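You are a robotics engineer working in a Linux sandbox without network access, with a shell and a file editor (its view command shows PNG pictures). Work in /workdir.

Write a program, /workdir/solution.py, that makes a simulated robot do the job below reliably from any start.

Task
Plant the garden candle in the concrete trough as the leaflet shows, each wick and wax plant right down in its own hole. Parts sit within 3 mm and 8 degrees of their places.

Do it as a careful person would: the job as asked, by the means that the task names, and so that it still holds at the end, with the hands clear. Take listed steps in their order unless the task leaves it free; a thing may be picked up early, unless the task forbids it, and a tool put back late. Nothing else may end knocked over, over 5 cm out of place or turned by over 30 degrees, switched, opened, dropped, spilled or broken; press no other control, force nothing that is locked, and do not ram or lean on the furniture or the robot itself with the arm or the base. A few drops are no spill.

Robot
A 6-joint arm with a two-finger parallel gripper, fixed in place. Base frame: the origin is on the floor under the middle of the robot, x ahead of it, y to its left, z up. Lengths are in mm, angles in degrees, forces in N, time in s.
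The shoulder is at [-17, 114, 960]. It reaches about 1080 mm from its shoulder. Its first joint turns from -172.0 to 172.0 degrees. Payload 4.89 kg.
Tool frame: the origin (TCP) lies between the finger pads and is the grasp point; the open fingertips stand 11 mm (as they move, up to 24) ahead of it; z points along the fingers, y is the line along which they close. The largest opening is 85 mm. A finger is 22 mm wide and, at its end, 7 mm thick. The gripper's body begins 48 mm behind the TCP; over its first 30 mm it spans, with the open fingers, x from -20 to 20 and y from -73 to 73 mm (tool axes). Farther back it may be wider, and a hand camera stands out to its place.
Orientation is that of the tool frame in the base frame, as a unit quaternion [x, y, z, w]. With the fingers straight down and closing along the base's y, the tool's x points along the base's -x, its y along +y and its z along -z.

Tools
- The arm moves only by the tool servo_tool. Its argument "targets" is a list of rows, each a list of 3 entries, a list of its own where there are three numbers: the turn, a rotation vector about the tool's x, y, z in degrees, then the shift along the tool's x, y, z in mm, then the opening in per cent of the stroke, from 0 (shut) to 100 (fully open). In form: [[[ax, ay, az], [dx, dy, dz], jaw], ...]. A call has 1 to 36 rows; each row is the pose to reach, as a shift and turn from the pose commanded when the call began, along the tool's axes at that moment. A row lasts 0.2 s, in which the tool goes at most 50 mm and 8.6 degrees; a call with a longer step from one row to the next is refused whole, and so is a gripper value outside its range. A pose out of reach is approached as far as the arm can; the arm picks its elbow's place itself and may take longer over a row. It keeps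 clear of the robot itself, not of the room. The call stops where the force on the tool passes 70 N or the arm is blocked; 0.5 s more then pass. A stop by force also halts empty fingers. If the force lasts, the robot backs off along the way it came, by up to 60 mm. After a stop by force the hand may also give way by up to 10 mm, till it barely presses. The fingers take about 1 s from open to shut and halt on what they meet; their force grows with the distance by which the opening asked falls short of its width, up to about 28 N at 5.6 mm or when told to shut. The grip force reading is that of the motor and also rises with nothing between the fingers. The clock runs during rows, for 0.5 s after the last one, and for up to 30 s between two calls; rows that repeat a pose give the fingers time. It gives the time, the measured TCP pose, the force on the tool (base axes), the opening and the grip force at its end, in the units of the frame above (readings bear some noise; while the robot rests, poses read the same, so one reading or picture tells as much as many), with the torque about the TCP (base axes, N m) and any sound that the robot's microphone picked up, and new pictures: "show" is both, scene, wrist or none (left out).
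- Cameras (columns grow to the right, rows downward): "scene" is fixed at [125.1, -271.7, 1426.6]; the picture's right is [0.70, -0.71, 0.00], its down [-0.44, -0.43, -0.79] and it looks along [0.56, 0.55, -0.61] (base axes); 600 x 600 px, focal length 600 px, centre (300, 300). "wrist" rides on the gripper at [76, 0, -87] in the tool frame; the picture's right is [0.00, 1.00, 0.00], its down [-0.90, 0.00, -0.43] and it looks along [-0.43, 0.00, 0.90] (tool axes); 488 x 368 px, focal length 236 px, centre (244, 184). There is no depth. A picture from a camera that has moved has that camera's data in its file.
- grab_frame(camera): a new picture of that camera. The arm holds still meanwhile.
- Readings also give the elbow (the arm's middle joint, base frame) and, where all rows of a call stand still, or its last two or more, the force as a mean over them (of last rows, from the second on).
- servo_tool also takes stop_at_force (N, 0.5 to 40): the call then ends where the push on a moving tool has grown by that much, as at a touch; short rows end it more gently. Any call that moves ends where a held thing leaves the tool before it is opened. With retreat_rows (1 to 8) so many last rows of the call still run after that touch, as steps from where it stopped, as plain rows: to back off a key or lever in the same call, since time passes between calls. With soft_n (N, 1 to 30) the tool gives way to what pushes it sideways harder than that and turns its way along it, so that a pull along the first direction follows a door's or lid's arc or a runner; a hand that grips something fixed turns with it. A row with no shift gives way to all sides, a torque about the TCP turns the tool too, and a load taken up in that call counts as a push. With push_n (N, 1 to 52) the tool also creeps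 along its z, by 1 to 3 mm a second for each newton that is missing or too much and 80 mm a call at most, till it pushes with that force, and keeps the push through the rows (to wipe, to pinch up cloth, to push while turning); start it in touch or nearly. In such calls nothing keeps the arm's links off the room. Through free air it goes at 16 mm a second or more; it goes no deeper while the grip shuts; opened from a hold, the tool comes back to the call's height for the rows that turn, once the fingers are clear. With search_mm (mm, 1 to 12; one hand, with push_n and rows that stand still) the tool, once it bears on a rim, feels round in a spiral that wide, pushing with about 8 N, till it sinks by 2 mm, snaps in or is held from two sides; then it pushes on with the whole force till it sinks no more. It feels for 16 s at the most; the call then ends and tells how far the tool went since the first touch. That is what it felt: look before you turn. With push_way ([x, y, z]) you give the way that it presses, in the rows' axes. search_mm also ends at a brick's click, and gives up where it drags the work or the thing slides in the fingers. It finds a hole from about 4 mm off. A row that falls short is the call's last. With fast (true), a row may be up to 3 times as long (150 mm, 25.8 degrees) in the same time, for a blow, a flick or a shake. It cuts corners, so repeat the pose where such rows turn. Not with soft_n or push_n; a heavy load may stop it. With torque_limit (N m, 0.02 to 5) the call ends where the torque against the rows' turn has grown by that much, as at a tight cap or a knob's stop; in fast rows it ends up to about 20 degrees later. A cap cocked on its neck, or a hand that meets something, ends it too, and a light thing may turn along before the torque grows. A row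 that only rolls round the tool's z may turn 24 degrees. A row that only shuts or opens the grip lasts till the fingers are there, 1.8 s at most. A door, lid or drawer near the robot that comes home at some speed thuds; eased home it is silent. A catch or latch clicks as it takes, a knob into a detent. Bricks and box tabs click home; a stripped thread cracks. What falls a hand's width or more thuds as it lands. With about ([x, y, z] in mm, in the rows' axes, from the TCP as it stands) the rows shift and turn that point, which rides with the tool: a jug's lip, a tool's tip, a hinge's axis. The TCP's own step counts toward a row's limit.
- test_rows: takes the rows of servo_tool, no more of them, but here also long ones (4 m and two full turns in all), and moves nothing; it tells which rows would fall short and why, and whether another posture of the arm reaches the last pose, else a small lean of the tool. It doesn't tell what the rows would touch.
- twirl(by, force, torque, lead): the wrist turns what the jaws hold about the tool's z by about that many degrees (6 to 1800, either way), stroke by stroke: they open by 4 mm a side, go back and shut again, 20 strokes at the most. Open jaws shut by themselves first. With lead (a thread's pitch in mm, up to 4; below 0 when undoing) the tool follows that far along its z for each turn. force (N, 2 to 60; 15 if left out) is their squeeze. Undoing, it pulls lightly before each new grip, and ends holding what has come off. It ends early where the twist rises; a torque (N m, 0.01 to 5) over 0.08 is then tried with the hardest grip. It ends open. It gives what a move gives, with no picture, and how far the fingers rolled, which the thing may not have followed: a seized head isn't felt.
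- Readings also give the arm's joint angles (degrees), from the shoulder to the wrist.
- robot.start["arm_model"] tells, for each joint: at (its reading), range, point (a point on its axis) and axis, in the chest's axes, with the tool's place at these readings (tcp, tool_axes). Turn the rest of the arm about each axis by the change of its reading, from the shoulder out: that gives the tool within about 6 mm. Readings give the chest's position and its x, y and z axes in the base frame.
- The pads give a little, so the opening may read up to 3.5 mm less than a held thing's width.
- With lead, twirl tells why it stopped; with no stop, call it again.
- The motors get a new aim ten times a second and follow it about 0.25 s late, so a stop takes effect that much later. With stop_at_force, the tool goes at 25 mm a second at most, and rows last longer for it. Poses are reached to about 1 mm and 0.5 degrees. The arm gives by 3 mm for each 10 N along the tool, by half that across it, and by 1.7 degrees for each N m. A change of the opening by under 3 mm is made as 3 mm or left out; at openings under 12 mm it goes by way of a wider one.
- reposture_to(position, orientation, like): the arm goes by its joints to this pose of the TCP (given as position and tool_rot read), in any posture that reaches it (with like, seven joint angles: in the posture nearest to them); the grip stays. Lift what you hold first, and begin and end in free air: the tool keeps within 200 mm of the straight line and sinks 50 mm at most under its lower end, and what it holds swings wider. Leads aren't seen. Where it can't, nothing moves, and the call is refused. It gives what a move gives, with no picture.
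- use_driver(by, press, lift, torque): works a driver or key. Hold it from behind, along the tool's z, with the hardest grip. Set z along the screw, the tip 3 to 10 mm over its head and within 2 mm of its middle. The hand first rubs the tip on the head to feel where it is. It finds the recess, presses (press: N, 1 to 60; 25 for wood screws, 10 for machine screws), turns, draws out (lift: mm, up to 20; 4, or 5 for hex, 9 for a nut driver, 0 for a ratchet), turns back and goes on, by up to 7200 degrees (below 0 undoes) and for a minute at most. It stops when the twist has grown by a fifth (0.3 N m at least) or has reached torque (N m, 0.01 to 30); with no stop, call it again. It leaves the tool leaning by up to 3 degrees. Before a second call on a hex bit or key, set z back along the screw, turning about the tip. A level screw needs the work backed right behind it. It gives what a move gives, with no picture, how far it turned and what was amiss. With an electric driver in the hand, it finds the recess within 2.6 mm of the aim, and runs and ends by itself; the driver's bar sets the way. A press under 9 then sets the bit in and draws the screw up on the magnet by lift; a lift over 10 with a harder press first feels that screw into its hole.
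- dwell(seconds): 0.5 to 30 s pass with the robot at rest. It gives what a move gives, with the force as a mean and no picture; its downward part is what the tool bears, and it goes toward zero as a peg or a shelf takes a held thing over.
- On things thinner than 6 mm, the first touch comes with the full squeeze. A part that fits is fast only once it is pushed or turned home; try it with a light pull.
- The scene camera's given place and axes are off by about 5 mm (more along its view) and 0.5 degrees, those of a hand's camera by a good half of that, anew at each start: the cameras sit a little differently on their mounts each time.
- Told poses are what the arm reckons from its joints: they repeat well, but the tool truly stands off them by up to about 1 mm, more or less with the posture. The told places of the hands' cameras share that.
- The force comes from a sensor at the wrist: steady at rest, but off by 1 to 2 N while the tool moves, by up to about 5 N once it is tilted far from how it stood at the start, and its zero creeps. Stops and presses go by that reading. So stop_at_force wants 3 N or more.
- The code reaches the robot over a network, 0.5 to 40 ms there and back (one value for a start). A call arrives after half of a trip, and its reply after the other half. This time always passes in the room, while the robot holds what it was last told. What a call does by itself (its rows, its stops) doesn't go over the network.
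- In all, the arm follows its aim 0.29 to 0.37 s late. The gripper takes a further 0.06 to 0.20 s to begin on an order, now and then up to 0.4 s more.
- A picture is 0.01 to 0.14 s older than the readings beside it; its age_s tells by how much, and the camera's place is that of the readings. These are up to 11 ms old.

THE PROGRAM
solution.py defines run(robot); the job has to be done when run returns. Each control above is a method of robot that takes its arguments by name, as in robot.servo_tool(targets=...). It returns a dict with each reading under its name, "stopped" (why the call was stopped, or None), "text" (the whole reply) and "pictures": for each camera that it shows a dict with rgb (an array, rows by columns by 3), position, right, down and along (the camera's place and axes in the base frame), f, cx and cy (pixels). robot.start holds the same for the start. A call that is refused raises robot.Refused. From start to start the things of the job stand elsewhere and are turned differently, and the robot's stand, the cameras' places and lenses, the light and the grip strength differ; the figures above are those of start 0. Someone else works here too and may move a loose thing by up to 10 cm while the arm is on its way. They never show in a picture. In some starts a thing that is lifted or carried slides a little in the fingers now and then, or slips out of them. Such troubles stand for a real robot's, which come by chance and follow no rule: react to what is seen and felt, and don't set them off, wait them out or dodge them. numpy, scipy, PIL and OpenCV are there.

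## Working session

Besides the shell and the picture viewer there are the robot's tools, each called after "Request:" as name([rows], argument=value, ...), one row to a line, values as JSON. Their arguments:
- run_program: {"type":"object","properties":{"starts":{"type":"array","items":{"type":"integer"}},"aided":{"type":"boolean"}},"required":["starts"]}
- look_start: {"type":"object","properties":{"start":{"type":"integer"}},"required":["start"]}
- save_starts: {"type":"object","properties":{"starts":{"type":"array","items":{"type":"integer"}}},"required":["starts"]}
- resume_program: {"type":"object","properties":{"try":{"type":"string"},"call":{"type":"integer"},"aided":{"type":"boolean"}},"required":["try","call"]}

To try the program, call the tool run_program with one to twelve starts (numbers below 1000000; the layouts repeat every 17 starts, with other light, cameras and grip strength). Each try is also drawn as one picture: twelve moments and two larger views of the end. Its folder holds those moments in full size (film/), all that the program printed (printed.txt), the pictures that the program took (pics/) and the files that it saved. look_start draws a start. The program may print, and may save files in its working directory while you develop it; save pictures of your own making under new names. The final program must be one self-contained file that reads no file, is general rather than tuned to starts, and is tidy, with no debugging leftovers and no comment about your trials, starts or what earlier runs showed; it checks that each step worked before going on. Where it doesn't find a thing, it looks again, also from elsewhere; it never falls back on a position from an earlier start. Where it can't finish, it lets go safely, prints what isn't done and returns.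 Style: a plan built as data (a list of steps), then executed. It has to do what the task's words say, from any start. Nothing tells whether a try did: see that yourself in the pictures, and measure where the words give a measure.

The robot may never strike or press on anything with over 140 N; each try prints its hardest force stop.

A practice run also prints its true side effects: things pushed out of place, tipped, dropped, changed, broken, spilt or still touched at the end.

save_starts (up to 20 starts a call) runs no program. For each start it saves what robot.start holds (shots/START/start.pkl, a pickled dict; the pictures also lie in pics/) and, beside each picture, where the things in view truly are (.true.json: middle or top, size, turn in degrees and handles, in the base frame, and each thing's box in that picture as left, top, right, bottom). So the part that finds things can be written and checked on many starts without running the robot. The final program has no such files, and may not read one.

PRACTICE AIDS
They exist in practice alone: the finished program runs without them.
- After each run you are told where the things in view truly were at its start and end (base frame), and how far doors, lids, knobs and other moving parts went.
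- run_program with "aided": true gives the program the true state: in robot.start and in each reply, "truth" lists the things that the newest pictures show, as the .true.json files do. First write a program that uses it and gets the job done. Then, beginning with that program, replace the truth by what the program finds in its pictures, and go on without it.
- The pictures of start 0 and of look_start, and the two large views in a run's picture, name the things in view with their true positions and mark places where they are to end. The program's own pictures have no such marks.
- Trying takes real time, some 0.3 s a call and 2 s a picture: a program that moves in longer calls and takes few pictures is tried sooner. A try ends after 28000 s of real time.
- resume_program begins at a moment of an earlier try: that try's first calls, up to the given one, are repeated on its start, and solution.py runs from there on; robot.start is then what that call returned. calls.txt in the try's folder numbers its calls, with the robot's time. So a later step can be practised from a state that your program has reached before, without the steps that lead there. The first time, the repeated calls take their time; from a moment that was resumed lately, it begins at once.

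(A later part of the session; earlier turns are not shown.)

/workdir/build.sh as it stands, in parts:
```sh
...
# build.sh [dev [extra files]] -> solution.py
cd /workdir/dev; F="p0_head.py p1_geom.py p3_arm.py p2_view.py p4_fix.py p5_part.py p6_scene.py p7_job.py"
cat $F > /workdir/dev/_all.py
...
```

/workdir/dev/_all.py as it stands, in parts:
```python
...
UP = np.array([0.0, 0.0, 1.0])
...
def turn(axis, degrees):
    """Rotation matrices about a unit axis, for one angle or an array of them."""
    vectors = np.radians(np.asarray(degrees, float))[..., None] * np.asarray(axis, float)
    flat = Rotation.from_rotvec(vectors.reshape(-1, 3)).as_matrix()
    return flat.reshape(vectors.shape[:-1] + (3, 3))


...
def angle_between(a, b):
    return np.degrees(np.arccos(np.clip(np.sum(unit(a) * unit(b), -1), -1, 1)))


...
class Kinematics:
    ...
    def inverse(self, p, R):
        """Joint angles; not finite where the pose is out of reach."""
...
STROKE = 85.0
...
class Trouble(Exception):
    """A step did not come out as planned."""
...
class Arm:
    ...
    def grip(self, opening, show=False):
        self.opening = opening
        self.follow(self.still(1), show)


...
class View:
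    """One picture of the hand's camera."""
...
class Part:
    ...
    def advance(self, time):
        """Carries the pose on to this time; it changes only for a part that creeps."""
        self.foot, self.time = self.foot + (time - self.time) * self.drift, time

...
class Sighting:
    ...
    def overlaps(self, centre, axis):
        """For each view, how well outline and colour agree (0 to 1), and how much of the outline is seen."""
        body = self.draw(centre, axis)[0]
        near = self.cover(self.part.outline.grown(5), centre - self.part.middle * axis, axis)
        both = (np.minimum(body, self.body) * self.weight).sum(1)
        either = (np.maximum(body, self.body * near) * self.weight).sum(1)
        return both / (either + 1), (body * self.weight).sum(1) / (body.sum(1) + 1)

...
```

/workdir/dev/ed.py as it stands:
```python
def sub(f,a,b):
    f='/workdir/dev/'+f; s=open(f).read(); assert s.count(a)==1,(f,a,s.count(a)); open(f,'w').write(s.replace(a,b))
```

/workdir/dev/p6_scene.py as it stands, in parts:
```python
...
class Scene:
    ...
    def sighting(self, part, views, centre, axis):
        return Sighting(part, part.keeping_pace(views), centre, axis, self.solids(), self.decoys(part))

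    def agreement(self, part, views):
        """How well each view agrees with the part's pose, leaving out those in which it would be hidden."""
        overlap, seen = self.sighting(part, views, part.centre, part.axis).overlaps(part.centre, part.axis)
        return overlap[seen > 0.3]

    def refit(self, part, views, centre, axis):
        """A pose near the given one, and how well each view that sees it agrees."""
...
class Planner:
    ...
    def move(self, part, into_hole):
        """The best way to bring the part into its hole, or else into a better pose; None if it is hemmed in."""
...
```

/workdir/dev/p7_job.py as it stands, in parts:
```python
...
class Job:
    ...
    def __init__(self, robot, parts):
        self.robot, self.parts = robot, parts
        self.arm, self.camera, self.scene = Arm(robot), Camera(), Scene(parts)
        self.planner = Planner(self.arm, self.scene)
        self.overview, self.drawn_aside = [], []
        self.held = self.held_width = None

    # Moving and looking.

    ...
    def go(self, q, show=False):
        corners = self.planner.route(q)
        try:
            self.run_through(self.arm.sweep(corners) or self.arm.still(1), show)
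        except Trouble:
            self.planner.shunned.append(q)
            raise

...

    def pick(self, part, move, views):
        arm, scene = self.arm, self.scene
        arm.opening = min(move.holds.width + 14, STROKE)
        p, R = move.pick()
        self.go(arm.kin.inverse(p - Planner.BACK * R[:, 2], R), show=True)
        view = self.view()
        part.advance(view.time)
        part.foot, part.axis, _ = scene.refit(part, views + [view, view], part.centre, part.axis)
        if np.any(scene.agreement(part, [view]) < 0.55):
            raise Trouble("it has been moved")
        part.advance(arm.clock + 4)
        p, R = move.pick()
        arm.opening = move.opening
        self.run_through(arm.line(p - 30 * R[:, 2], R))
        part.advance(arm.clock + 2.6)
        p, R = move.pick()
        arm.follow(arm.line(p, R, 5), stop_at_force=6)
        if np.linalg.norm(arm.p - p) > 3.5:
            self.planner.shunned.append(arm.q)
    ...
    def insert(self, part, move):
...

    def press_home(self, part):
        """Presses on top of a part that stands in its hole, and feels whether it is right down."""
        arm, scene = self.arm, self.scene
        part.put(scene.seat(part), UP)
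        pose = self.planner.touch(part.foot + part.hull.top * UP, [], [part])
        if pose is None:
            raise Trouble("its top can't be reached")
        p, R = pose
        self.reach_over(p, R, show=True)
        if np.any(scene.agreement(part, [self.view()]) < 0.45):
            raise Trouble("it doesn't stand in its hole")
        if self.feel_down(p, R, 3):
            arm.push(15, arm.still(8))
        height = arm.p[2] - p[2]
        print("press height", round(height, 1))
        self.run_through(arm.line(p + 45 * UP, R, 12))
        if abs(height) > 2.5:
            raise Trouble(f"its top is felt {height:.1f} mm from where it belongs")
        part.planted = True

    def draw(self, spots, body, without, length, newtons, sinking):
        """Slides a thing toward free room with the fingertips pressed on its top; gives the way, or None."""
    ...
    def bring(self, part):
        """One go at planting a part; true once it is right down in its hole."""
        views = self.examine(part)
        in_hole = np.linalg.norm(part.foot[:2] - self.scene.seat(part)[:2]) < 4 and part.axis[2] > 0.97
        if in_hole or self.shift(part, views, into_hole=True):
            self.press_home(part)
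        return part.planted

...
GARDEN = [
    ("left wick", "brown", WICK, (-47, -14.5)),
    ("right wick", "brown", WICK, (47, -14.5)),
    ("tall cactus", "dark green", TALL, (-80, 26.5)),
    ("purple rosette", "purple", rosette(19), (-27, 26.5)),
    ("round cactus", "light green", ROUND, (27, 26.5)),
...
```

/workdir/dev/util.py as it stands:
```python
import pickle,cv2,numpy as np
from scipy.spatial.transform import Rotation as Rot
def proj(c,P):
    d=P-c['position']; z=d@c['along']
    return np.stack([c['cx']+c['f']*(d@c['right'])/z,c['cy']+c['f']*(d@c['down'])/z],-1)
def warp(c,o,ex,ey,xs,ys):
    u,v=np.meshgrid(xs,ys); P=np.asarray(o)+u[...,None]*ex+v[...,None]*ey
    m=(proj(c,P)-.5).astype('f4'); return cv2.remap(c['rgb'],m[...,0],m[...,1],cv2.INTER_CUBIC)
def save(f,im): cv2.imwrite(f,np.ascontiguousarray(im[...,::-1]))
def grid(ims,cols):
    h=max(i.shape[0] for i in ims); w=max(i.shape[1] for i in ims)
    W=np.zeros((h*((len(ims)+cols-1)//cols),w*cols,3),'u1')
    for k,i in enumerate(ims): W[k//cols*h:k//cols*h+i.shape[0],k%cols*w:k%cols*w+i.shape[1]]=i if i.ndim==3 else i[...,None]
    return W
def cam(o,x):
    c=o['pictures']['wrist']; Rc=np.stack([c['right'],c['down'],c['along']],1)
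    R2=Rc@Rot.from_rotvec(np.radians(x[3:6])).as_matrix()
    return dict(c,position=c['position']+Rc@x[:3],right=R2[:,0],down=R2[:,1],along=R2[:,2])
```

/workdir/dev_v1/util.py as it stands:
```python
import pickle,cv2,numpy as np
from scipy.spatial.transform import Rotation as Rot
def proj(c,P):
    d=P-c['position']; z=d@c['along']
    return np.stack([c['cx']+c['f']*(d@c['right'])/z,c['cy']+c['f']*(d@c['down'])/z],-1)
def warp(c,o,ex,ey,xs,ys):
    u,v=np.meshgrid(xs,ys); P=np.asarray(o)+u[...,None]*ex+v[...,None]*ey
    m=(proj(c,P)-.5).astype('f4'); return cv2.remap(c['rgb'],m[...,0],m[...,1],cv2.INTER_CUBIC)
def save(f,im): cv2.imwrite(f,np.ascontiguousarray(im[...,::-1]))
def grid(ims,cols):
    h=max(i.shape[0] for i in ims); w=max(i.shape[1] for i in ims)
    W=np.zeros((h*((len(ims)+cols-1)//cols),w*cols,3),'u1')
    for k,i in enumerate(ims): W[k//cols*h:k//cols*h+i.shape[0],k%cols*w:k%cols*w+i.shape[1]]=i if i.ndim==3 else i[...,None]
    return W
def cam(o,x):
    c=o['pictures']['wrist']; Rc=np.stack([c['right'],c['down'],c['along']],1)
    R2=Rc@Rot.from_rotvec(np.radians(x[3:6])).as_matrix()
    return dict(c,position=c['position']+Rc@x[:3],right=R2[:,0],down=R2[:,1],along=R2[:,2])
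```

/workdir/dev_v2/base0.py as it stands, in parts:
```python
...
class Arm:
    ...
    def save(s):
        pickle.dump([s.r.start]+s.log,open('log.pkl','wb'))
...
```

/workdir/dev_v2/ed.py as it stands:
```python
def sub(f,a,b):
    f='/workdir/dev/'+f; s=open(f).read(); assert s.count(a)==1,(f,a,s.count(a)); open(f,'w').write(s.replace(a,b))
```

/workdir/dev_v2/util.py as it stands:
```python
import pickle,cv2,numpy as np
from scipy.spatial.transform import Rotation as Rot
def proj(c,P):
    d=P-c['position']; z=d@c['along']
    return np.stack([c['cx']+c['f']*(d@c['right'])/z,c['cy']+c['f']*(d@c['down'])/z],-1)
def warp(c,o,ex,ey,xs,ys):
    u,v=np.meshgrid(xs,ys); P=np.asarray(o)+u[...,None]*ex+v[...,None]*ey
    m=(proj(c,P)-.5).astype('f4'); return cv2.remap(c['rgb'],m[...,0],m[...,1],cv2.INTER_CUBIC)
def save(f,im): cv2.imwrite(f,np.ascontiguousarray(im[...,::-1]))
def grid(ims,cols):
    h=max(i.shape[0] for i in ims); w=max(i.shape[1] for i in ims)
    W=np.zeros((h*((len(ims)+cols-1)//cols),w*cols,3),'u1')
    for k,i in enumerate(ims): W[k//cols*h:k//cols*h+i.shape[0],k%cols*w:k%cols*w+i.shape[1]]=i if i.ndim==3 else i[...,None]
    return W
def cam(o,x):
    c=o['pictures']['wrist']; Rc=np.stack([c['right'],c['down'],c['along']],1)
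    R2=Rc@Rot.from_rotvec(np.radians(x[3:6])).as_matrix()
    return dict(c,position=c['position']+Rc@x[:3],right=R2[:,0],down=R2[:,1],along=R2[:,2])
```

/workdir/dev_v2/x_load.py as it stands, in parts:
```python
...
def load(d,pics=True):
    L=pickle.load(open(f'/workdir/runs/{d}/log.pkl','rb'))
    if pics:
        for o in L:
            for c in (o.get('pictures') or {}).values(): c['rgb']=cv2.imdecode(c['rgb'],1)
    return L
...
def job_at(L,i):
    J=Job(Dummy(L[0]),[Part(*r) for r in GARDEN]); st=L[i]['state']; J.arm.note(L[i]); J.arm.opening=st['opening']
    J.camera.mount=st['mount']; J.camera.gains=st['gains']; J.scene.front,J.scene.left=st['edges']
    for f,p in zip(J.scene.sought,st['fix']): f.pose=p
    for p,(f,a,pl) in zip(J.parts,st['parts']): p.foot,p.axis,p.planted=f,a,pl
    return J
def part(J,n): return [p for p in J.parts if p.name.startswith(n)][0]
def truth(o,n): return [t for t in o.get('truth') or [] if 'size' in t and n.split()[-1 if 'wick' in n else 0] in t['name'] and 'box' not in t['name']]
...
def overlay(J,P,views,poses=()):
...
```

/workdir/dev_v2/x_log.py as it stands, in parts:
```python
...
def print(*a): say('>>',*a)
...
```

Request:
run_program(starts=[18,19,20,21,23,24,28,29,33], aided=true)

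```text
start 18: the program ran to its end; ended at 724 s after 288 calls; force stops 0; side effects: none; picture: runs/018_start18/film.png
truly, at the start (base frame, mm): concrete candle trough middle [671.0, 257.0, 763.0], turned 88.0 degrees; tall wax cactus middle [790.0, -3.0, 775.0], turned 74.0 degrees; purple wax rosette middle [682.0, -100.0, 759.0], turned -25.0 degrees; round wax cactus middle [457.0, 259.0, 764.0], turned 101.0 degrees; orange wax rosette middle [600.0, 600.0, 759.0], turned -29.0 degrees; pink wax bloom middle [528.0, 114.0, 759.0], turned 164.0 degrees; teal wax rosette middle [530.0, 196.0, 759.0], turned 137.0 degrees; yellow wax bloom middle [499.0, 337.0, 759.0], turned 102.0 degrees; wooden tube wick middle [578.0, 495.0, 771.0], turned -90.0 degrees; wooden tube wick middle [577.0, 437.0, 771.0], turned -90.0 degrees; plant board middle [578.0, 466.0, 750.0], turned -90.0 degrees
truly, at the end (base frame, mm): concrete candle trough middle [671.0, 257.0, 763.0], turned 88.0 degrees; tall wax cactus middle [642.0, 178.0, 803.0], turned 88.0 degrees; purple wax rosette middle [644.0, 231.0, 787.0], turned 78.0 degrees; round wax cactus middle [645.0, 286.0, 792.0], turned 80.0 degrees; orange wax rosette middle [646.0, 338.0, 787.0], turned 76.0 degrees; pink wax bloom middle [694.0, 164.0, 787.0], turned 59.0 degrees; teal wax rosette middle [697.0, 257.0, 787.0], turned -53.0 degrees; yellow wax bloom middle [700.0, 350.0, 787.0], turned 87.0 degrees; wooden tube wick middle [686.0, 304.0, 792.0], turned -120.0 degrees; wooden tube wick middle [684.0, 210.0, 792.0], turned -105.0 degrees; plant board middle [608.0, 15.0, 750.0], turned -90.0 degrees; plant board middle [578.0, 466.0, 750.0], turned -90.0 degrees
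truly, parts that move: brown carton left bottom flap turns from 90 (shut) to 0 (open) degrees: 0 at the start, 0 to 0 on the way, 0 at the end; brown carton left wall turns from 90 (shut) to 0 (open) degrees: 2 at the start, 2 to 2 on the way, 2 at the end; brown carton left top flap turns from 90 (shut) to 0 (open) degrees: 0 at the start, 0 to 0 on the way, 0 at the end; brown carton front top flap turns from 90 (shut) to 0 (open) degrees: 0 at the start, 0 to 0 on the way, 0 at the end
>> All wicks and plants are in their holes.

start 19: the program ran to its end; ended at 1053 s after 377 calls; force stops 0; side effects: none; picture: runs/018_start19/film.png
truly, at the start (base frame, mm): concrete candle trough middle [679.0, 255.0, 763.0], turned -76.0 degrees; tall wax cactus middle [588.0, 86.0, 775.0], turned 55.0 degrees; purple wax rosette middle [601.0, 12.0, 759.0], turned -138.0 degrees; round wax cactus middle [693.0, 605.0, 764.0], turned -54.0 degrees; orange wax rosette middle [514.0, 524.0, 759.0], turned -11.0 degrees; pink wax bloom middle [513.0, 233.0, 759.0], turned 163.0 degrees; teal wax rosette middle [827.0, -158.0, 760.0], turned 4.0 degrees; yellow wax bloom middle [598.0, 562.0, 759.0], turned 115.0 degrees; wooden tube wick middle [658.0, 494.0, 771.0], turned -90.0 degrees; wooden tube wick middle [658.0, 436.0, 771.0], turned -90.0 degrees; blue taper box middle [598.0, -150.0, 753.0], turned 2.0 degrees; pink melt box middle [573.0, -235.0, 757.0], turned -4.0 degrees; brown carton left bottom flap middle [543.0, -375.0, 748.0], turned to 0.0 degrees (shut 90.0, open 0.0)
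truly, at the end (base frame, mm): concrete candle trough middle [679.0, 256.0, 763.0], turned -76.0 degrees; tall wax cactus middle [686.0, 340.0, 803.0], turned 54.0 degrees; purple wax rosette middle [699.0, 288.0, 787.0], turned 178.0 degrees; round wax cactus middle [712.0, 236.0, 792.0], turned 36.0 degrees; orange wax rosette middle [724.0, 185.0, 787.0], turned 87.0 degrees; pink wax bloom middle [632.0, 340.0, 787.0], turned -62.0 degrees; yellow wax bloom middle [676.0, 159.0, 787.0], turned -35.0 degrees; wooden tube wick middle [655.0, 298.0, 792.0], turned -105.0 degrees; plant board middle [658.0, 465.0, 750.0], turned -90.0 degrees
truly, parts that move: brown carton left bottom flap turns from 90 (shut) to 0 (open) degrees: 0 at the start, 0 to 0 on the way, 0 at the end; brown carton front bottom flap turns from 90 (shut) to 0 (open) degrees: 0 at the start, 0 to 0 on the way, 0 at the end; brown carton left top flap turns from 90 (shut) to 0 (open) degrees: 0 at the start, 0 to 0 on the way, 0 at the end; brown carton left wall turns from 90 (shut) to 0 (open) degrees: 2 at the start, 2 to 2 on the way, 2 at the end; brown carton front top flap turns from 90 (shut) to 0 (open) degrees: 0 at the start, 0 to 0 on the way, 0 at the end; brown carton back top flap turns from 90 (shut) to 0 (open) degrees: 0 at the start, 0 to 0 on the way, 0 at the end
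>> All wicks and plants are in their holes.

start 20: the program ran to its end; ended at 612 s after 238 calls; force stops 0; side effects: none; picture: runs/018_start20/film.png
truly, at the start (base frame, mm): concrete candle trough middle [753.0, 278.0, 763.0], turned -90.0 degrees; tall wax cactus middle [576.0, 38.0, 775.0], turned 131.0 degrees; purple wax rosette middle [577.0, 207.0, 759.0], turned 170.0 degrees; round wax cactus middle [733.0, 654.0, 759.0], turned -33.0 degrees; orange wax rosette middle [597.0, 332.0, 759.0], turned -150.0 degrees; pink wax bloom middle [603.0, -31.0, 759.0], turned 126.0 degrees; teal wax rosette middle [646.0, 185.0, 759.0], turned -75.0 degrees; yellow wax bloom middle [585.0, 422.0, 759.0], turned 75.0 degrees; wooden tube wick middle [653.0, 579.0, 771.0], turned -96.0 degrees; wooden tube wick middle [647.0, 521.0, 771.0], turned -96.0 degrees; plant board middle [650.0, 550.0, 750.0], turned -96.0 degrees
truly, at the end (base frame, mm): concrete candle trough middle [753.0, 279.0, 763.0], turned -90.0 degrees; tall wax cactus middle [780.0, 358.0, 803.0], turned 146.0 degrees; purple wax rosette middle [780.0, 306.0, 787.0], turned -85.0 degrees; round wax cactus middle [780.0, 252.0, 792.0], turned 45.0 degrees; orange wax rosette middle [779.0, 198.0, 787.0], turned -150.0 degrees; pink wax bloom middle [727.0, 371.0, 787.0], turned 155.0 degrees; teal wax rosette middle [726.0, 279.0, 787.0], turned -150.0 degrees; yellow wax bloom middle [726.0, 186.0, 787.0], turned 0.0 degrees; wooden tube wick middle [739.0, 326.0, 792.0], turned -128.0 degrees; wooden tube wick middle [738.0, 232.0, 792.0], turned -110.0 degrees; plant board middle [708.0, 65.0, 750.0], turned -90.0 degrees
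truly, parts that move: brown carton left bottom flap turns from 90 (shut) to 0 (open) degrees: 0 at the start, 0 to 0 on the way, 0 at the end; brown carton front bottom flap turns from 90 (shut) to 0 (open) degrees: 0 at the start, 0 to 0 on the way, 0 at the end; brown carton left wall turns from 90 (shut) to 0 (open) degrees: 2 at the start, 2 to 2 on the way, 2 at the end; brown carton left top flap turns from 90 (shut) to 0 (open) degrees: 0 at the start, 0 to 0 on the way, 0 at the end
>> All wicks and plants are in their holes.

start 21: the program ran to its end; ended at 844 s after 325 calls; force stops 0; side effects: none; picture: runs/018_start21/film.png
truly, at the start (base frame, mm): concrete candle trough middle [617.0, 147.0, 763.0], turned 2.0 degrees; tall wax cactus middle [740.0, 251.0, 775.0], turned -100.0 degrees; purple wax rosette middle [645.0, -79.0, 759.0], turned -14.0 degrees; round wax cactus middle [615.0, 251.0, 764.0], turned 178.0 degrees; orange wax rosette middle [703.0, 306.0, 759.0], turned -14.0 degrees; pink wax bloom middle [522.0, 260.0, 759.0], turned 128.0 degrees; teal wax rosette middle [805.0, -2.0, 759.0], turned 100.0 degrees; yellow wax bloom middle [602.0, 625.0, 759.0], turned 128.0 degrees; wooden tube wick middle [573.0, 457.0, 771.0], turned -74.0 degrees; wooden tube wick middle [589.0, 401.0, 771.0], turned -74.0 degrees; plant board middle [658.0, 15.0, 750.0], turned -90.0 degrees; blue taper box middle [598.0, -150.0, 753.0], turned 2.0 degrees
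truly, at the end (base frame, mm): concrete candle trough middle [617.0, 147.0, 763.0], turned 2.0 degrees; tall wax cactus middle [536.0, 172.0, 803.0], turned 19.0 degrees; purple wax rosette middle [590.0, 173.0, 787.0], turned 1.0 degrees; round wax cactus middle [643.0, 175.0, 792.0], turned -152.0 degrees; orange wax rosette middle [697.0, 177.0, 787.0], turned 16.0 degrees; pink wax bloom middle [525.0, 119.0, 787.0], turned 128.0 degrees; teal wax rosette middle [618.0, 121.0, 787.0], turned 77.0 degrees; yellow wax bloom middle [711.0, 124.0, 787.0], turned 54.0 degrees; wooden tube wick middle [571.0, 132.0, 792.0], turned 180.0 degrees; wooden tube wick middle [664.0, 134.0, 792.0], turned -109.0 degrees; plant board middle [581.0, 429.0, 750.0], turned -74.0 degrees; plant board middle [658.0, 15.0, 750.0], turned -90.0 degrees
truly, parts that move: brown carton left bottom flap turns from 90 (shut) to 0 (open) degrees: 0 at the start, 0 to 0 on the way, 0 at the end; brown carton front bottom flap turns from 90 (shut) to 0 (open) degrees: 0 at the start, 0 to 0 on the way, 0 at the end; brown carton left top flap turns from 90 (shut) to 0 (open) degrees: 0 at the start, 0 to 0 on the way, 0 at the end; brown carton left wall turns from 90 (shut) to 0 (open) degrees: 2 at the start, 2 to 2 on the way, 2 at the end
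>> All wicks and plants are in their holes.

start 23: the program ran to its end; ended at 879 s after 340 calls; force stops 0; side effects: none; picture: runs/018_start23/film.png
truly, at the start (base frame, mm): concrete candle trough middle [701.0, 299.0, 763.0], turned 173.0 degrees; tall wax cactus middle [815.0, 154.0, 775.0], turned -169.0 degrees; purple wax rosette middle [730.0, 150.0, 759.0], turned 130.0 degrees; round wax cactus middle [894.0, 393.0, 764.0], turned -34.0 degrees; orange wax rosette middle [572.0, 505.0, 759.0], turned 112.0 degrees; pink wax bloom middle [566.0, -59.0, 759.0], turned -77.0 degrees; teal wax rosette middle [601.0, 160.0, 759.0], turned -105.0 degrees; yellow wax bloom middle [692.0, 631.0, 759.0], turned 162.0 degrees; wooden tube wick middle [708.0, 494.0, 771.0], turned -90.0 degrees; wooden tube wick middle [708.0, 436.0, 771.0], turned -90.0 degrees; plant board middle [708.0, 465.0, 750.0], turned -90.0 degrees
truly, at the end (base frame, mm): concrete candle trough middle [701.0, 299.0, 763.0], turned 173.0 degrees; tall wax cactus middle [777.0, 263.0, 803.0], turned -168.0 degrees; purple wax rosette middle [725.0, 269.0, 787.0], turned -45.0 degrees; round wax cactus middle [671.0, 276.0, 792.0], turned 19.0 degrees; orange wax rosette middle [619.0, 282.0, 787.0], turned -12.0 degrees; pink wax bloom middle [796.0, 314.0, 787.0], turned -17.0 degrees; teal wax rosette middle [704.0, 325.0, 787.0], turned -150.0 degrees; yellow wax bloom middle [612.0, 336.0, 787.0], turned 161.0 degrees; wooden tube wick middle [656.0, 319.0, 792.0], turned -90.0 degrees; wooden tube wick middle [750.0, 307.0, 792.0], turned -120.0 degrees
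truly, parts that move: brown carton left bottom flap turns from 90 (shut) to 0 (open) degrees: 0 at the start, 0 to 0 on the way, 0 at the end; brown carton left top flap turns from 90 (shut) to 0 (open) degrees: 0 at the start, 0 to 0 on the way, 0 at the end; brown carton left wall turns from 90 (shut) to 0 (open) degrees: 2 at the start, 2 to 2 on the way, 2 at the end
>> All wicks and plants are in their holes.

start 24: the program ran to its end; ended at 683 s after 262 calls; force stops 0; side effects: none; picture: runs/018_start24/film.png
truly, at the start (base frame, mm): concrete candle trough middle [769.0, 260.0, 763.0], turned -90.0 degrees; tall wax cactus middle [818.0, -104.0, 775.0], turned 102.0 degrees; purple wax rosette middle [726.0, -102.0, 761.0], turned 157.0 degrees; round wax cactus middle [657.0, 208.0, 764.0], turned 145.0 degrees; orange wax rosette middle [712.0, 612.0, 759.0], turned -156.0 degrees; pink wax bloom middle [555.0, 94.0, 759.0], turned -128.0 degrees; teal wax rosette middle [809.0, 109.0, 759.0], turned 5.0 degrees; yellow wax bloom middle [557.0, 304.0, 759.0], turned -125.0 degrees; wooden tube wick middle [743.0, 512.0, 771.0], turned -82.0 degrees; wooden tube wick middle [752.0, 454.0, 771.0], turned -82.0 degrees; plant board middle [726.0, 22.0, 750.0], turned -90.0 degrees
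truly, at the end (base frame, mm): concrete candle trough middle [770.0, 260.0, 763.0], turned -90.0 degrees; tall wax cactus middle [796.0, 340.0, 803.0], turned 117.0 degrees; purple wax rosette middle [797.0, 288.0, 787.0], turned -90.0 degrees; round wax cactus middle [797.0, 233.0, 792.0], turned 144.0 degrees; orange wax rosette middle [797.0, 180.0, 787.0], turned 175.0 degrees; pink wax bloom middle [743.0, 353.0, 787.0], turned -143.0 degrees; teal wax rosette middle [744.0, 260.0, 787.0], turned -116.0 degrees; yellow wax bloom middle [744.0, 167.0, 787.0], turned -155.0 degrees; wooden tube wick middle [756.0, 213.0, 792.0], turned -110.0 degrees; wooden tube wick middle [756.0, 307.0, 792.0], turned -98.0 degrees
truly, parts that move: brown carton left bottom flap turns from 90 (shut) to 0 (open) degrees: 0 at the start, 0 to 0 on the way, 0 at the end; brown carton left wall turns from 90 (shut) to 0 (open) degrees: 2 at the start, 2 to 2 on the way, 2 at the end; brown carton left top flap turns from 90 (shut) to 0 (open) degrees: 0 at the start, 0 to 0 on the way, 0 at the end
>> All wicks and plants are in their holes.

start 28: the program ran to its end; ended at 882 s after 341 calls; force stops 0; side effects: none; picture: runs/018_start28/film.png
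truly, at the start (base frame, mm): concrete candle trough middle [772.0, 243.0, 763.0], turned -89.0 degrees; tall wax cactus middle [803.0, -31.0, 752.0], turned 87.0 degrees; purple wax rosette middle [606.0, 159.0, 760.0], turned -169.0 degrees; round wax cactus middle [568.0, 465.0, 764.0], turned -166.0 degrees; orange wax rosette middle [733.0, 639.0, 759.0], turned -58.0 degrees; pink wax bloom middle [651.0, 230.0, 759.0], turned 94.0 degrees; teal wax rosette middle [582.0, -80.0, 759.0], turned 11.0 degrees; yellow wax bloom middle [573.0, 307.0, 759.0], turned 30.0 degrees; wooden tube wick middle [735.0, 514.0, 771.0], turned -86.0 degrees; wooden tube wick middle [740.0, 457.0, 771.0], turned -86.0 degrees; pink melt box middle [623.0, -235.0, 757.0], turned -4.0 degrees; blue taper box middle [648.0, -150.0, 753.0], turned 2.0 degrees; brown carton left bottom flap middle [593.0, -375.0, 748.0], turned to 0.0 degrees (shut 90.0, open 0.0); plant board middle [671.0, 19.0, 750.0], turned -93.0 degrees; brown carton front bottom flap middle [589.0, -405.0, 742.0], turned to 0.0 degrees (shut 90.0, open 0.0)
truly, at the end (base frame, mm): concrete candle trough middle [772.0, 243.0, 763.0], turned -89.0 degrees; tall wax cactus middle [798.0, 323.0, 803.0], turned 90.0 degrees; purple wax rosette middle [799.0, 270.0, 787.0], turned -134.0 degrees; round wax cactus middle [799.0, 216.0, 792.0], turned -46.0 degrees; orange wax rosette middle [800.0, 163.0, 787.0], turned -89.0 degrees; pink wax bloom middle [745.0, 335.0, 787.0], turned -160.0 degrees; teal wax rosette middle [746.0, 242.0, 787.0], turned -75.0 degrees; yellow wax bloom middle [748.0, 149.0, 787.0], turned -60.0 degrees; wooden tube wick middle [758.0, 196.0, 792.0], turned -17.0 degrees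; wooden tube wick middle [757.0, 289.0, 792.0], turned -104.0 degrees; plant board middle [671.0, 19.0, 750.0], turned -93.0 degrees
truly, parts that move: brown carton left bottom flap turns from 90 (shut) to 0 (open) degrees: 0 at the start, 0 to 0 on the way, 0 at the end; brown carton front bottom flap turns from 90 (shut) to 0 (open) degrees: 0 at the start, 0 to 0 on the way, 0 at the end; brown carton left wall turns from 90 (shut) to 0 (open) degrees: 2 at the start, 2 to 2 on the way, 2 at the end; brown carton left top flap turns from 90 (shut) to 0 (open) degrees: 0 at the start, 0 to 0 on the way, 0 at the end
>> All wicks and plants are in their holes.

start 29: the program ran to its end; ended at 1523 s after 500 calls; force stops 0; side effects: none; picture: runs/018_start29/film.png
truly, at the start (base frame, mm): concrete candle trough middle [544.0, 302.0, 763.0], turned 97.0 degrees; tall wax cactus middle [542.0, -16.0, 752.0], turned -13.0 degrees; purple wax rosette middle [414.0, 311.0, 759.0], turned -6.0 degrees; round wax cactus middle [661.0, 409.0, 764.0], turned -104.0 degrees; orange wax rosette middle [437.0, 603.0, 759.0], turned -35.0 degrees; pink wax bloom middle [441.0, 23.0, 759.0], turned -56.0 degrees; teal wax rosette middle [639.0, 201.0, 760.0], turned 162.0 degrees; yellow wax bloom middle [682.0, 618.0, 759.0], turned 17.0 degrees; wooden tube wick middle [558.0, 544.0, 771.0], turned -90.0 degrees; wooden tube wick middle [558.0, 486.0, 771.0], turned -90.0 degrees; plant board middle [605.0, 71.0, 750.0], turned -102.0 degrees; garden candle leaflet middle [818.0, 292.0, 873.0], turned -90.0 degrees; blue taper box middle [498.0, -100.0, 753.0], turned 2.0 degrees; plant board middle [558.0, 515.0, 750.0], turned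 -90.0 degrees; white votive box middle [658.0, -155.0, 760.0], turned -82.0 degrees
truly, at the end (base frame, mm): concrete candle trough middle [544.0, 302.0, 763.0], turned 97.0 degrees; tall wax cactus middle [527.0, 220.0, 803.0], turned 116.0 degrees; purple wax rosette middle [520.0, 272.0, 787.0], turned 1.0 degrees; round wax cactus middle [514.0, 326.0, 792.0], turned -149.0 degrees; orange wax rosette middle [508.0, 379.0, 787.0], turned 60.0 degrees; pink wax bloom middle [581.0, 213.0, 787.0], turned 31.0 degrees; teal wax rosette middle [570.0, 306.0, 787.0], turned 178.0 degrees; yellow wax bloom middle [559.0, 398.0, 787.0], turned 1.0 degrees; wooden tube wick middle [553.0, 351.0, 792.0], turned -119.0 degrees; wooden tube wick middle [563.0, 257.0, 792.0], turned -118.0 degrees; plant board middle [605.0, 71.0, 750.0], turned -102.0 degrees; plant board middle [558.0, 515.0, 750.0], turned -90.0 degrees; blue taper box middle [498.0, -100.0, 753.0], turned 2.0 degrees; garden candle leaflet middle [818.0, 292.0, 873.0], turned -90.0 degrees
truly, parts that move: brown carton left bottom flap turns from 90 (shut) to 0 (open) degrees: 0 at the start, 0 to 0 on the way, 0 at the end; brown carton left wall turns from 90 (shut) to 0 (open) degrees: 2 at the start, 2 to 2 on the way, 2 at the end; brown carton left top flap turns from 90 (shut) to 0 (open) degrees: 0 at the start, 0 to 0 on the way, 0 at the end; brown carton front top flap turns from 90 (shut) to 0 (open) degrees: 0 at the start, 0 to 0 on the way, 0 at the end
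>> All wicks and plants are in their holes.

start 33: the program ran to its end; ended at 901 s after 339 calls; force stops 0; side effects: none; picture: runs/018_start33/film.png
truly, at the start (base frame, mm): concrete candle trough middle [699.0, 250.0, 763.0], turned 43.0 degrees; tall wax cactus middle [648.0, -88.0, 775.0], turned 161.0 degrees; purple wax rosette middle [723.0, 154.0, 760.0], turned -140.0 degrees; round wax cactus middle [568.0, 525.0, 764.0], turned -178.0 degrees; orange wax rosette middle [884.0, 485.0, 759.0], turned -158.0 degrees; pink wax bloom middle [795.0, -81.0, 759.0], turned 141.0 degrees; teal wax rosette middle [547.0, -17.0, 759.0], turned -28.0 degrees; yellow wax bloom middle [740.0, 593.0, 759.0], turned -120.0 degrees; wooden tube wick middle [708.0, 494.0, 771.0], turned -90.0 degrees; wooden tube wick middle [708.0, 436.0, 771.0], turned -90.0 degrees; blue taper box middle [648.0, -150.0, 753.0], turned 2.0 degrees; pink melt box middle [623.0, -235.0, 757.0], turned -4.0 degrees; plant board middle [715.0, 17.0, 750.0], turned -90.0 degrees; brown carton left bottom flap middle [593.0, -375.0, 748.0], turned to 0.0 degrees (shut 90.0, open 0.0); white votive box middle [808.0, -205.0, 760.0], turned -82.0 degrees; brown carton left wall middle [678.0, -375.0, 748.0], turned to 2.0 degrees (shut 90.0, open 0.0)
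truly, at the end (base frame, mm): concrete candle trough middle [699.0, 249.0, 763.0], turned 43.0 degrees; tall wax cactus middle [622.0, 214.0, 803.0], turned 132.0 degrees; purple wax rosette middle [661.0, 251.0, 787.0], turned -30.0 degrees; round wax cactus middle [700.0, 287.0, 792.0], turned -148.0 degrees; orange wax rosette middle [739.0, 324.0, 787.0], turned 157.0 degrees; pink wax bloom middle [649.0, 167.0, 787.0], turned 46.0 degrees; teal wax rosette middle [717.0, 230.0, 787.0], turned -74.0 degrees; yellow wax bloom middle [785.0, 294.0, 787.0], turned 165.0 degrees; wooden tube wick middle [743.0, 271.0, 792.0], turned -104.0 degrees; wooden tube wick middle [675.0, 207.0, 792.0], turned -105.0 degrees
truly, parts that move: brown carton left bottom flap turns from 90 (shut) to 0 (open) degrees: 0 at the start, 0 to 0 on the way, 0 at the end; brown carton left wall turns from 90 (shut) to 0 (open) degrees: 2 at the start, 2 to 2 on the way, 2 at the end; brown carton left top flap turns from 90 (shut) to 0 (open) degrees: 0 at the start, 0 to 0 on the way, 0 at the end; brown carton front bottom flap turns from 90 (shut) to 0 (open) degrees: 0 at the start, 0 to 0 on the way, 0 at the end
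>> All wicks and plants are in their holes.
```

```bash
cd /workdir; rm -rf dev_v2; cp -r dev dev_v2; python dev/rep.py 018 | sed 's/ rosette//g;s/ bloom//g;s/ cactus//g'
cat > dev/verify.py <<'E'
# measures the last true poses in aided logs against the holes
exec(open('/workdir/dev/x_load.py').read())
Z={'tall':803,'round':792,'left':792,'right':792}
for d in sorted(sum([glob.glob(f'/workdir/runs/{a}*') for a in sys.argv[1:]],[]),key=lambda d:(d.split('_')[0],int(d.split('start')[1]))):
    d=os.path.basename(d); L=load(d,False); O=[o for o in L[1:] if o.get('pictures') and o['tag'].startswith('inspect')][::-1]
    tr=[t for o in O for t in truth(o,'concrete')][0]; E=[]
    for n,_,_,spot in GARDEN:
        h=np.r_[tr['centre'][:2],Z.get(n.split()[0],787)]+turn(UP,tr['yaw'])@[*spot,0]
        t=min(next(truth(o,n) for o in O if truth(o,n)),key=lambda t:np.linalg.norm(h-t['centre'])); e=t['centre']-h
        E.append((np.hypot(*e[:2]),abs(e[2]),t['tilt']%180 if 'wick' not in n else min(t['tilt'],180-t['tilt'])))
    print(d[4:],np.max(E,0),end='; ')
E
python dev/verify.py 014 018
```

```text
018_start18 289 calls 724.1 s press -1.1 -0.5 OK | #116 DROP purple; #124 purple 133 rest 90; #139 purple 90 rest 48; #153 purple 46 ; #181 DROP round; #238 DROP teal; #246 teal 30 
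018_start19 378 calls 1053.3 s press -1.4 -0.8 OK | #21 teal 136 rest 90 drift 2.3; #66 DROP right wick; #74 right wick 90 ; #75 right wick: it has been moved; #79 right wick 90 ; #81 right wick: it has been moved; #85 right wick 90 ; #87 right wick: it has been moved; #91 right wick 90 ; #155 orange 137 rest 90; #169 orange 89 ; #176 DROP orange; #185 orange 147 rest 90; #200 orange 87 ; #206 DROP orange; #213 orange 48 ; #278 teal 89 ; #286 DROP teal; #296 teal 110 rest 90; #312 teal 90 
018_start20 239 calls 611.8 s press -1.5 -0.7 OK | #63 round 121 rest 90; #79 round 89 ; #86 DROP round; #93 round 91 ; #104 search round  [-0.3, -0.3, -10.2] 2s
018_start21 326 calls 843.9 s press -0.5 0.1 OK | #27 DROP left wick; #37 left wick 89 ; #110 DROP orange; #117 orange 80 rest 48; #132 orange 48 ; #184 DROP purple; #192 purple 173 rest 135; #208 purple 134 rest 90; #214 DROP purple; #221 purple 134 rest 90; #236 purple 90 
018_start23 341 calls 879.3 s press -0.6 8.6 OK | #21 round 91 rest 90; #82 round 87 ; #89 DROP round; #98 round 87 ; #143 orange 29 ; #154 search orange [-2.4, 4.8, -5.3] 17s; #162 orange: its top is felt 8.3 mm from where it belongs; #183 orange: its top is felt 8.6 mm from where it belongs; #188 orange 51 ; #217 DROP purple; #224 purple 178 rest 135; #238 purple 134 rest 90; #254 purple 90 
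018_start24 263 calls 683.0 s press -0.9 -0.3 OK | #65 purple 156 rest 90; #79 purple 85 ; #166 teal 87 rest 48; #180 teal 46 ; #187 DROP teal; #195 teal 44 ; #206 search teal r [-1.3, -0.1, -0.9] 19s; #207 F[-7. -2. 15.] insert
018_start28 342 calls 882.4 s press 0 1.0 OK | #34 DROP right wick; #43 right wick 89 rest 90; #59 right wick 90 ; #104 purple 134 rest 90; #118 purple 89 ; #141 tall 89 ; #153 search tall c [-0.4, 2.3, -12.1] 4s; #195 round: it slipped from the fingers; #202 round 120 rest 90; #217 round 86 ; #230 search round  [-0.3, 0.9, -9.4] 3s; #293 DROP teal; #302 teal 179 rest 90; #318 teal 90 
018_start29 501 calls 1522.8 s press -1.1 -0.7 OK | #53 DROP left wick; #62 left wick 90 ; #63 left wick: it has been moved; #68 left wick 90 ; #69 left wick: it has been moved; #74 left wick 90 ; #75 left wick: it has been moved; #80 left wick 90 ; #81 left wick: it has been moved; #86 left wick 90 ; #87 left wick: it has been moved; #92 left wick 90 ; #93 left wick: it has been moved; #98 left wick 90 ; #99 left wick: it has been moved; #104 left wick 90 ; #105 left wick: it has been moved; #110 left wick 90 ; #111 left wick: it has been moved; #116 left wick 90 ; #117 left wick: it has been moved; #122 left wick 90 ; #123 left wick: it has been moved; #128 left wick 90 ; #129 left wick: it has been moved; #134 left wick 90 ; #135 left wick: it has been moved; #140 left wick 90 ; #141 left wick: it has been moved; #146 left wick 90 ; #147 left wick: it has been moved; #152 left wick 90 ; #153 left wick: it has been moved; #158 left wick 90 ; #159 left wick: it has been moved; #164 left wick 90 ; #165 left wick: it has been moved; #170 left wick 90 ; #171 left wick: it has been moved; #199 tall 89 ; #230 DROP orange; #239 orange 138 rest 48; #259 orange 47 ; #265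 DROP orange; #273 orange 47 ; #304 DROP purple; #313 purple 180 rest 135; #327 purple 136 rest 90 drift 2.4; #341 purple 87 rest 48; #356 purple 47 ; #380 teal 137 rest 90; #396 teal 90 ; #467 left wick 91 rest 90; #481 left wick 89 
018_start33 340 calls 901.4 s press -0.8 -0.5 OK | #92 purple 134 rest 90; #107 purple 89 ; #183 yellow 132 rest 90; #197 yellow 90 ; #203 DROP yellow; #211 yellow 73 ; #239 DROP pink; #246 pink 179 rest 131; #262 pink 131 rest 90; #276 pink 90 rest 62; #292 pink 56 ; #305 search pink b [-0.2, -0.9, -10.9] 4s
start1 [2. 0. 0.]; start2 [1.7 0.  0. ]; start3 [1.1 0.  0. ]; start4 [1.3 0.  0. ]; start6 [1.1 0.  0. ]; start7 [1.3 0.  0. ]; start12 [1.6 0.  0. ]; start16 [1. 0. 0.]; start18 [1.3 0.  0. ]; start19 [1.4 0.  0. ]; start20 [1.1 0.  0. ]; start21 [1.7 0.  0. ]; start23 [0.9 0.  0. ]; start24 [1.1 0.  0. ]; start28 [1.2 0.  0. ]; start29 [1.1 0.  0. ]; start33 [1.1 0.  0. ]; 
```

```bash
cd /workdir && cat > /tmp/m.py <<'E'
exec(open('/workdir/dev/x_load.py').read())
ims=[]
for d,i in (('018_start29',63),('018_start29',69),('018_start19',75),('018_start19',81)):
    L=load(d); J=job_at(L,i); P=part(J,L[i]['part']); v=View(L[i],J.camera)
    t=min(truth(L[i],'wick'),key=lambda t:np.linalg.norm(P.centre-t['centre']))
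    print(d,i,P.centre,P.axis,t['centre'],t['tilt'],J.scene.agreement(P,[v]),L[i]['position'],J.scene.sighting(P,[v],P.centre,P.axis).overlaps(P.centre,P.axis))
    ims+=overlay(J,P,[v]); S=J.scene.sighting(P,[v],P.centre,P.axis)
    im=np.stack([S.body[0],S.draw(P.centre,P.axis)[0][0],1-S.weight[0]],-1).reshape(52,52,3)
    ims.append(cv2.resize((im*255).astype('u1'),(320,320),interpolation=cv2.INTER_NEAREST))
save('/tmp/a.png',grid(ims,4))
E
python /tmp/m.py
```

```text
018_start29 63 [571.7 249.6 786. ] [-0.2  1.  -0. ] [572.0, 249.0, 785.0] 90 [0.4] [561.9, 301.4, 839.7] (array([0.4]), array([0.5]))
018_start29 69 [571.7 249.6 785.9] [-0.2  1.  -0. ] [572.0, 249.0, 785.0] 90 [0.5] [562.4, 301.2, 839.6] (array([0.5]), array([0.5]))
018_start19 75 [665.  160.3 785.8] [-0.3 -1.  -0. ] [665.0, 161.0, 785.0] 90 [0.2] [650.0, 112.5, 833.9] (array([0.2]), array([0.9]))
018_start19 81 [665.1 160.  785.5] [-0.3 -1.  -0. ] [665.0, 161.0, 785.0] 90 [0.2] [649.8, 112.9, 832.8] (array([0.2]), array([0.9]))
```

View /tmp/a.png

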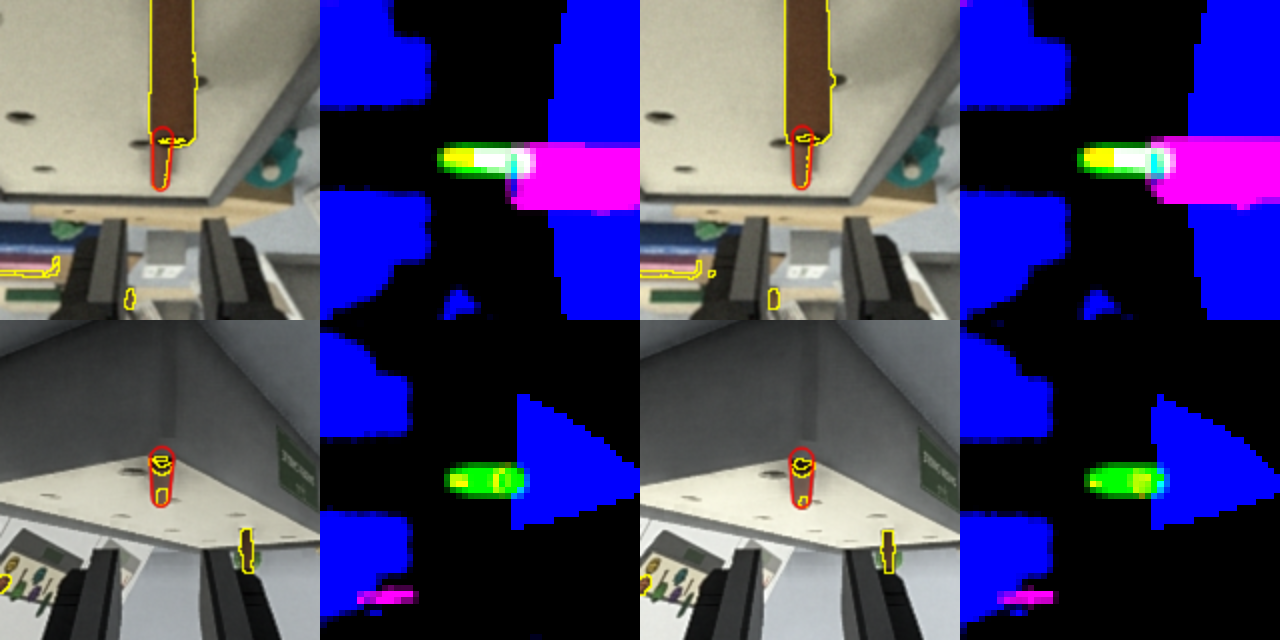

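```bash
cd /workdir && python - <<'E'
import sys; sys.path.insert(0,'dev')
from ed import sub
sub('p7_job.py','''    def pick(self, part, move, views):
        arm, scene = self.arm, self.scene
        arm.opening = min(move.holds.width + 14, STROKE)
        p, R = move.pick()
        self.go(arm.kin.inverse(p - Planner.BACK * R[:, 2], R), show=True)
        view = self.view()
        part.advance(view.time)
        part.foot, part.axis, _ = scene.refit(part, views + [view, view], part.centre, part.axis)
        if np.any(scene.agreement(part, [view]) < 0.55):
            raise Trouble("it has been moved")
''','''    def last_look(self, part, views):
        """Sharpens the pose by the picture taken just before the grip. If that picture disagrees, the part
        is examined again, and a pose that has stood up to this is trusted."""
        view = self.view()
        part.advance(view.time)
        examined = part.foot, part.axis
        part.foot, part.axis, _ = self.scene.refit(part, views + [view, view], part.centre, part.axis)
        if np.any(self.scene.agreement(part, [view]) < 0.55):
            part.foot, part.axis = examined
            if np.linalg.norm(part.centre - self.doubted) > 4:
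                self.doubted = part.centre
                raise Trouble("it seems to have been moved")

    def pick(self, part, move, views):
        arm = self.arm
        arm.opening = min(move.holds.width + 14, STROKE)
        p, R = move.pick()
        self.go(arm.kin.inverse(p - Planner.BACK * R[:, 2], R), show=True)
        self.last_look(part, views)
''')
sub('p7_job.py','''        self.held = self.held_width = None
''','''        self.held = self.held_width = None
        self.doubted = np.zeros(3)
''')
sub('p7_job.py','''    def press_home(self, part):''','''    def press_home(self, part, seen_there):''')
sub('p7_job.py','''        if np.any(scene.agreement(part, [self.view()]) < 0.45):''','''        if not seen_there and np.any(scene.agreement(part, [self.view()]) < 0.45):''')
sub('p7_job.py','''            self.press_home(part)
''','''            self.press_home(part, seen_there=in_hole)
''')
E
./build.sh dev x_drop.py; sed -n '/^#139 /,/^#190 /p' runs/018_start23/trace.txt | cut -c1-150 | sed 's/cpu [0-9.]* //;s/orange //' | grep -v "look_at\|close_views t"; cat > /tmp/m.py <<'E'
exec(open('/workdir/dev/x_load.py').read())
L=load('018_start23'); ims=[]
for i in range(132,190):
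    if L[i].get('pictures') and truth(L[i],'orange'): t=truth(L[i],'orange')[0]; J=job_at(L,i+1); P=part(J,'orange'); print(i,L[i]['tag'].split('/')[-2][:6],t['centre'],t['tilt'],'' if P.foot is None else round(angle_between(P.axis,UP)),end='; ')
J=job_at(L,144); P=part(J,'orange'); idx=[i for i in range(137,145) if L[i].get('pictures')][-4:]
J=job_at(L,144); ims+=overlay(J,P,[View(L[i],J.camera) for i in idx]) if P.foot is not None else []
save('/tmp/a.png',grid(ims,4))
E
python /tmp/m.py
```

```text
1813 ../solution.py
>> move rosette [572.1 505.3 763.4] tilt 29.0 k 89  rest None
#144 bring/shift/pick t 385.2 [555.9, 497.3, 821.5] tilt 13 F [-1.1, -1.3, 1.9] w 51.2 P  
#145 bring/shift/pick t 386.2 [560.0, 499.5, 808.1] tilt 12 F [-0.4, -0.5, 1.7] w 51.2   
#146 bring/shift/pick t 388.2 [566.2, 502.2, 778.1] tilt 12 F [-0.8, -1.1, 1.8] w 51.2   
#147 bring/shift/pick t 389.5 [566.2, 502.1, 778.0] tilt 12 F [-0.8, -1.2, 1.8] w 37.7   
#148 bring/shift/pick t 391.0 [565.9, 502.0, 813.1] tilt 12 F [0.1, -1.1, 0.7] w 37.7   
#150 bring/shift/insert t 397.7 [619.2, 281.9, 843.7] tilt 14 F [-1.9, -0.5, 0.8] w 37.7   
#151 bring/shift/insert t 398.6 [618.5, 281.1, 833.6] tilt 14 F [-1.7, -1.4, 0.6] w 37.7   
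#152 bring/shift/insert t 401.2 [617.9, 281.3, 818.8] tilt 14 F [0.0, -1.1, 1.4] w 37.7  stopped in row 10: the force on the tool chang
#153 bring/shift/insert t 403.1 [618.2, 281.1, 818.6] tilt 15 F [-2.1, -1.4, 5.6] w 37.7   
#154 bring/shift/insert t 419.9 [616.0, 285.9, 813.1] tilt 15 F [-4.0, -2.4, 7.5] w 37.7   [-2.4, 4.8, -5.3]
#155 bring/shift/insert t 422.2 [616.8, 286.1, 812.6] tilt 15 F [-2.3, -1.3, 13.5] w 37.2   
#156 shift/insert/let_go t 423.9 [616.8, 286.1, 812.8] tilt 15 F [-1.1, -0.6, 0.2] w 46.1   
#157 shift/insert/let_go t 425.5 [621.6, 276.3, 850.1] tilt 15 F [-1.1, -0.4, 0.1] w 46.1   
#158 bring/press_home/reach_over t 427.1 [619.1, 282.2, 886.5] tilt 0 F [-1.2, -1.4, 0.3] w 0.0 P  
#159 bring/press_home/feel_down t 428.1 [618.0, 282.1, 845.4] tilt 0 F [-0.7, -0.8, 1.9] w 0.0   
#160 bring/press_home/feel_down t 429.7 [618.0, 282.3, 839.7] tilt 0 F [-0.5, -0.8, 1.3] w 0.0  stopped in row 5: the force on the tool
#161 persist/bring/press_home t 432.0 [618.7, 283.1, 839.5] tilt 0 F [-1.9, 0.6, 15.1] w 0.0   
>> press height 8.3
#162 persist/bring/press_home t 433.5 [617.1, 281.2, 869.9] tilt 0 F [-0.9, -0.9, 1.0] w 0.0   
>> rosette: its top is felt 8.3 mm from where it belongs
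>> move rosette [615.8 286.9 800.3] tilt 0.0 k 78  rest None
#167 bring/shift/pick t 451.1 [612.5, 289.1, 861.3] tilt 0 F [-0.2, -0.4, 1.7] w 51.2 P  
#168 bring/shift/pick t 452.1 [612.2, 289.1, 845.8] tilt 0 F [-0.2, -0.6, 0.9] w 51.2   
#169 bring/shift/pick t 454.1 [612.2, 288.6, 816.0] tilt 0 F [-0.7, -0.9, 1.1] w 51.2   
#170 bring/shift/pick t 455.4 [612.2, 288.6, 816.0] tilt 0 F [-0.6, -0.4, 1.3] w 38.4   
#171 bring/shift/pick t 456.9 [611.9, 288.6, 850.9] tilt 0 F [-1.1, 0.3, 1.4] w 38.4   
#173 bring/shift/insert t 462.1 [617.4, 285.7, 843.6] tilt 0 F [-0.3, 0.1, 0.8] w 38.4   
#174 bring/shift/insert t 463.0 [616.5, 286.4, 833.3] tilt 0 F [-0.3, -0.8, 1.0] w 38.4   
#175 bring/shift/insert t 465.8 [617.0, 286.1, 816.3] tilt 0 F [-0.1, -0.3, 1.0] w 38.4  stopped in row 11: the force on the tool chang
#176 bring/shift/insert t 468.0 [617.5, 286.8, 815.9] tilt 0 F [-2.3, 0.4, 16.6] w 38.4   
#177 shift/insert/let_go t 469.5 [617.5, 286.8, 816.0] tilt 0 F [-0.5, -0.6, 0.9] w 47.2   
#178 shift/insert/let_go t 471.2 [617.1, 286.2, 854.1] tilt 0 F [-0.1, -0.8, 0.3] w 47.2   
#179 bring/press_home/reach_over t 472.5 [617.8, 282.7, 886.5] tilt 0 F [-0.5, -1.5, 0.7] w 0.0 P  
#180 bring/press_home/feel_down t 473.6 [617.7, 281.9, 845.1] tilt 0 F [-0.9, -1.1, 1.1] w 0.0   
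#181 bring/press_home/feel_down t 475.1 [618.5, 281.9, 839.7] tilt 0 F [-0.7, -0.4, 1.4] w 0.0  stopped in row 5: the force on the tool
#182 persist/bring/press_home t 477.4 [619.6, 282.1, 839.8] tilt 0 F [-1.8, -2.9, 14.4] w 0.0   
>> press height 8.6
#183 persist/bring/press_home t 478.9 [616.6, 282.8, 869.7] tilt 0 F [-0.1, -0.3, 0.4] w 0.0   
>> rosette: its top is felt 8.6 mm from where it belongs
>> move rosette [620.3 281.8 799.1] tilt 51.0 k 48  rest None
#189 bring/shift/pick t 499.9 [597.2, 275.3, 855.7] tilt 22 F [0.5, -0.5, 0.8] w 51.9 P  
#190 bring/shift/pick t 500.9 [602.6, 275.8, 842.1] tilt 22 F [0.2, -0.9, 1.7] w 51.9   
134 press_ [572.0, 505.0, 759.0] 0 0; 139 close_ [572.0, 505.0, 759.0] 0 45; 140 examin [572.0, 505.0, 759.0] 0 45; 141 close_ [572.0, 505.0, 759.0] 0 0; 143 close_ [572.0, 505.0, 759.0] 0 29; 144 shift [572.0, 505.0, 759.0] 0 28; 149 find_h [641.0, 250.0, 832.0] 22 ; 158 press_ [614.0, 289.0, 796.0] 49 0; 163 close_ [614.0, 289.0, 796.0] 49 52; 164 examin [614.0, 289.0, 796.0] 49 52; 165 close_ [614.0, 289.0, 796.0] 49 54; 166 close_ [614.0, 289.0, 796.0] 49 0; 167 shift [614.0, 289.0, 796.0] 49 0; 172 find_h [620.0, 305.0, 839.0] 53 ; 179 press_ [621.0, 285.0, 796.0] 48 0; 184 close_ [621.0, 285.0, 796.0] 48 0; 185 examin [621.0, 285.0, 796.0] 48 0; 187 close_ [621.0, 285.0, 796.0] 48 49; 188 close_ [621.0, 285.0, 796.0] 48 51; 189 shift [621.0, 285.0, 796.0] 48 51; 
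```

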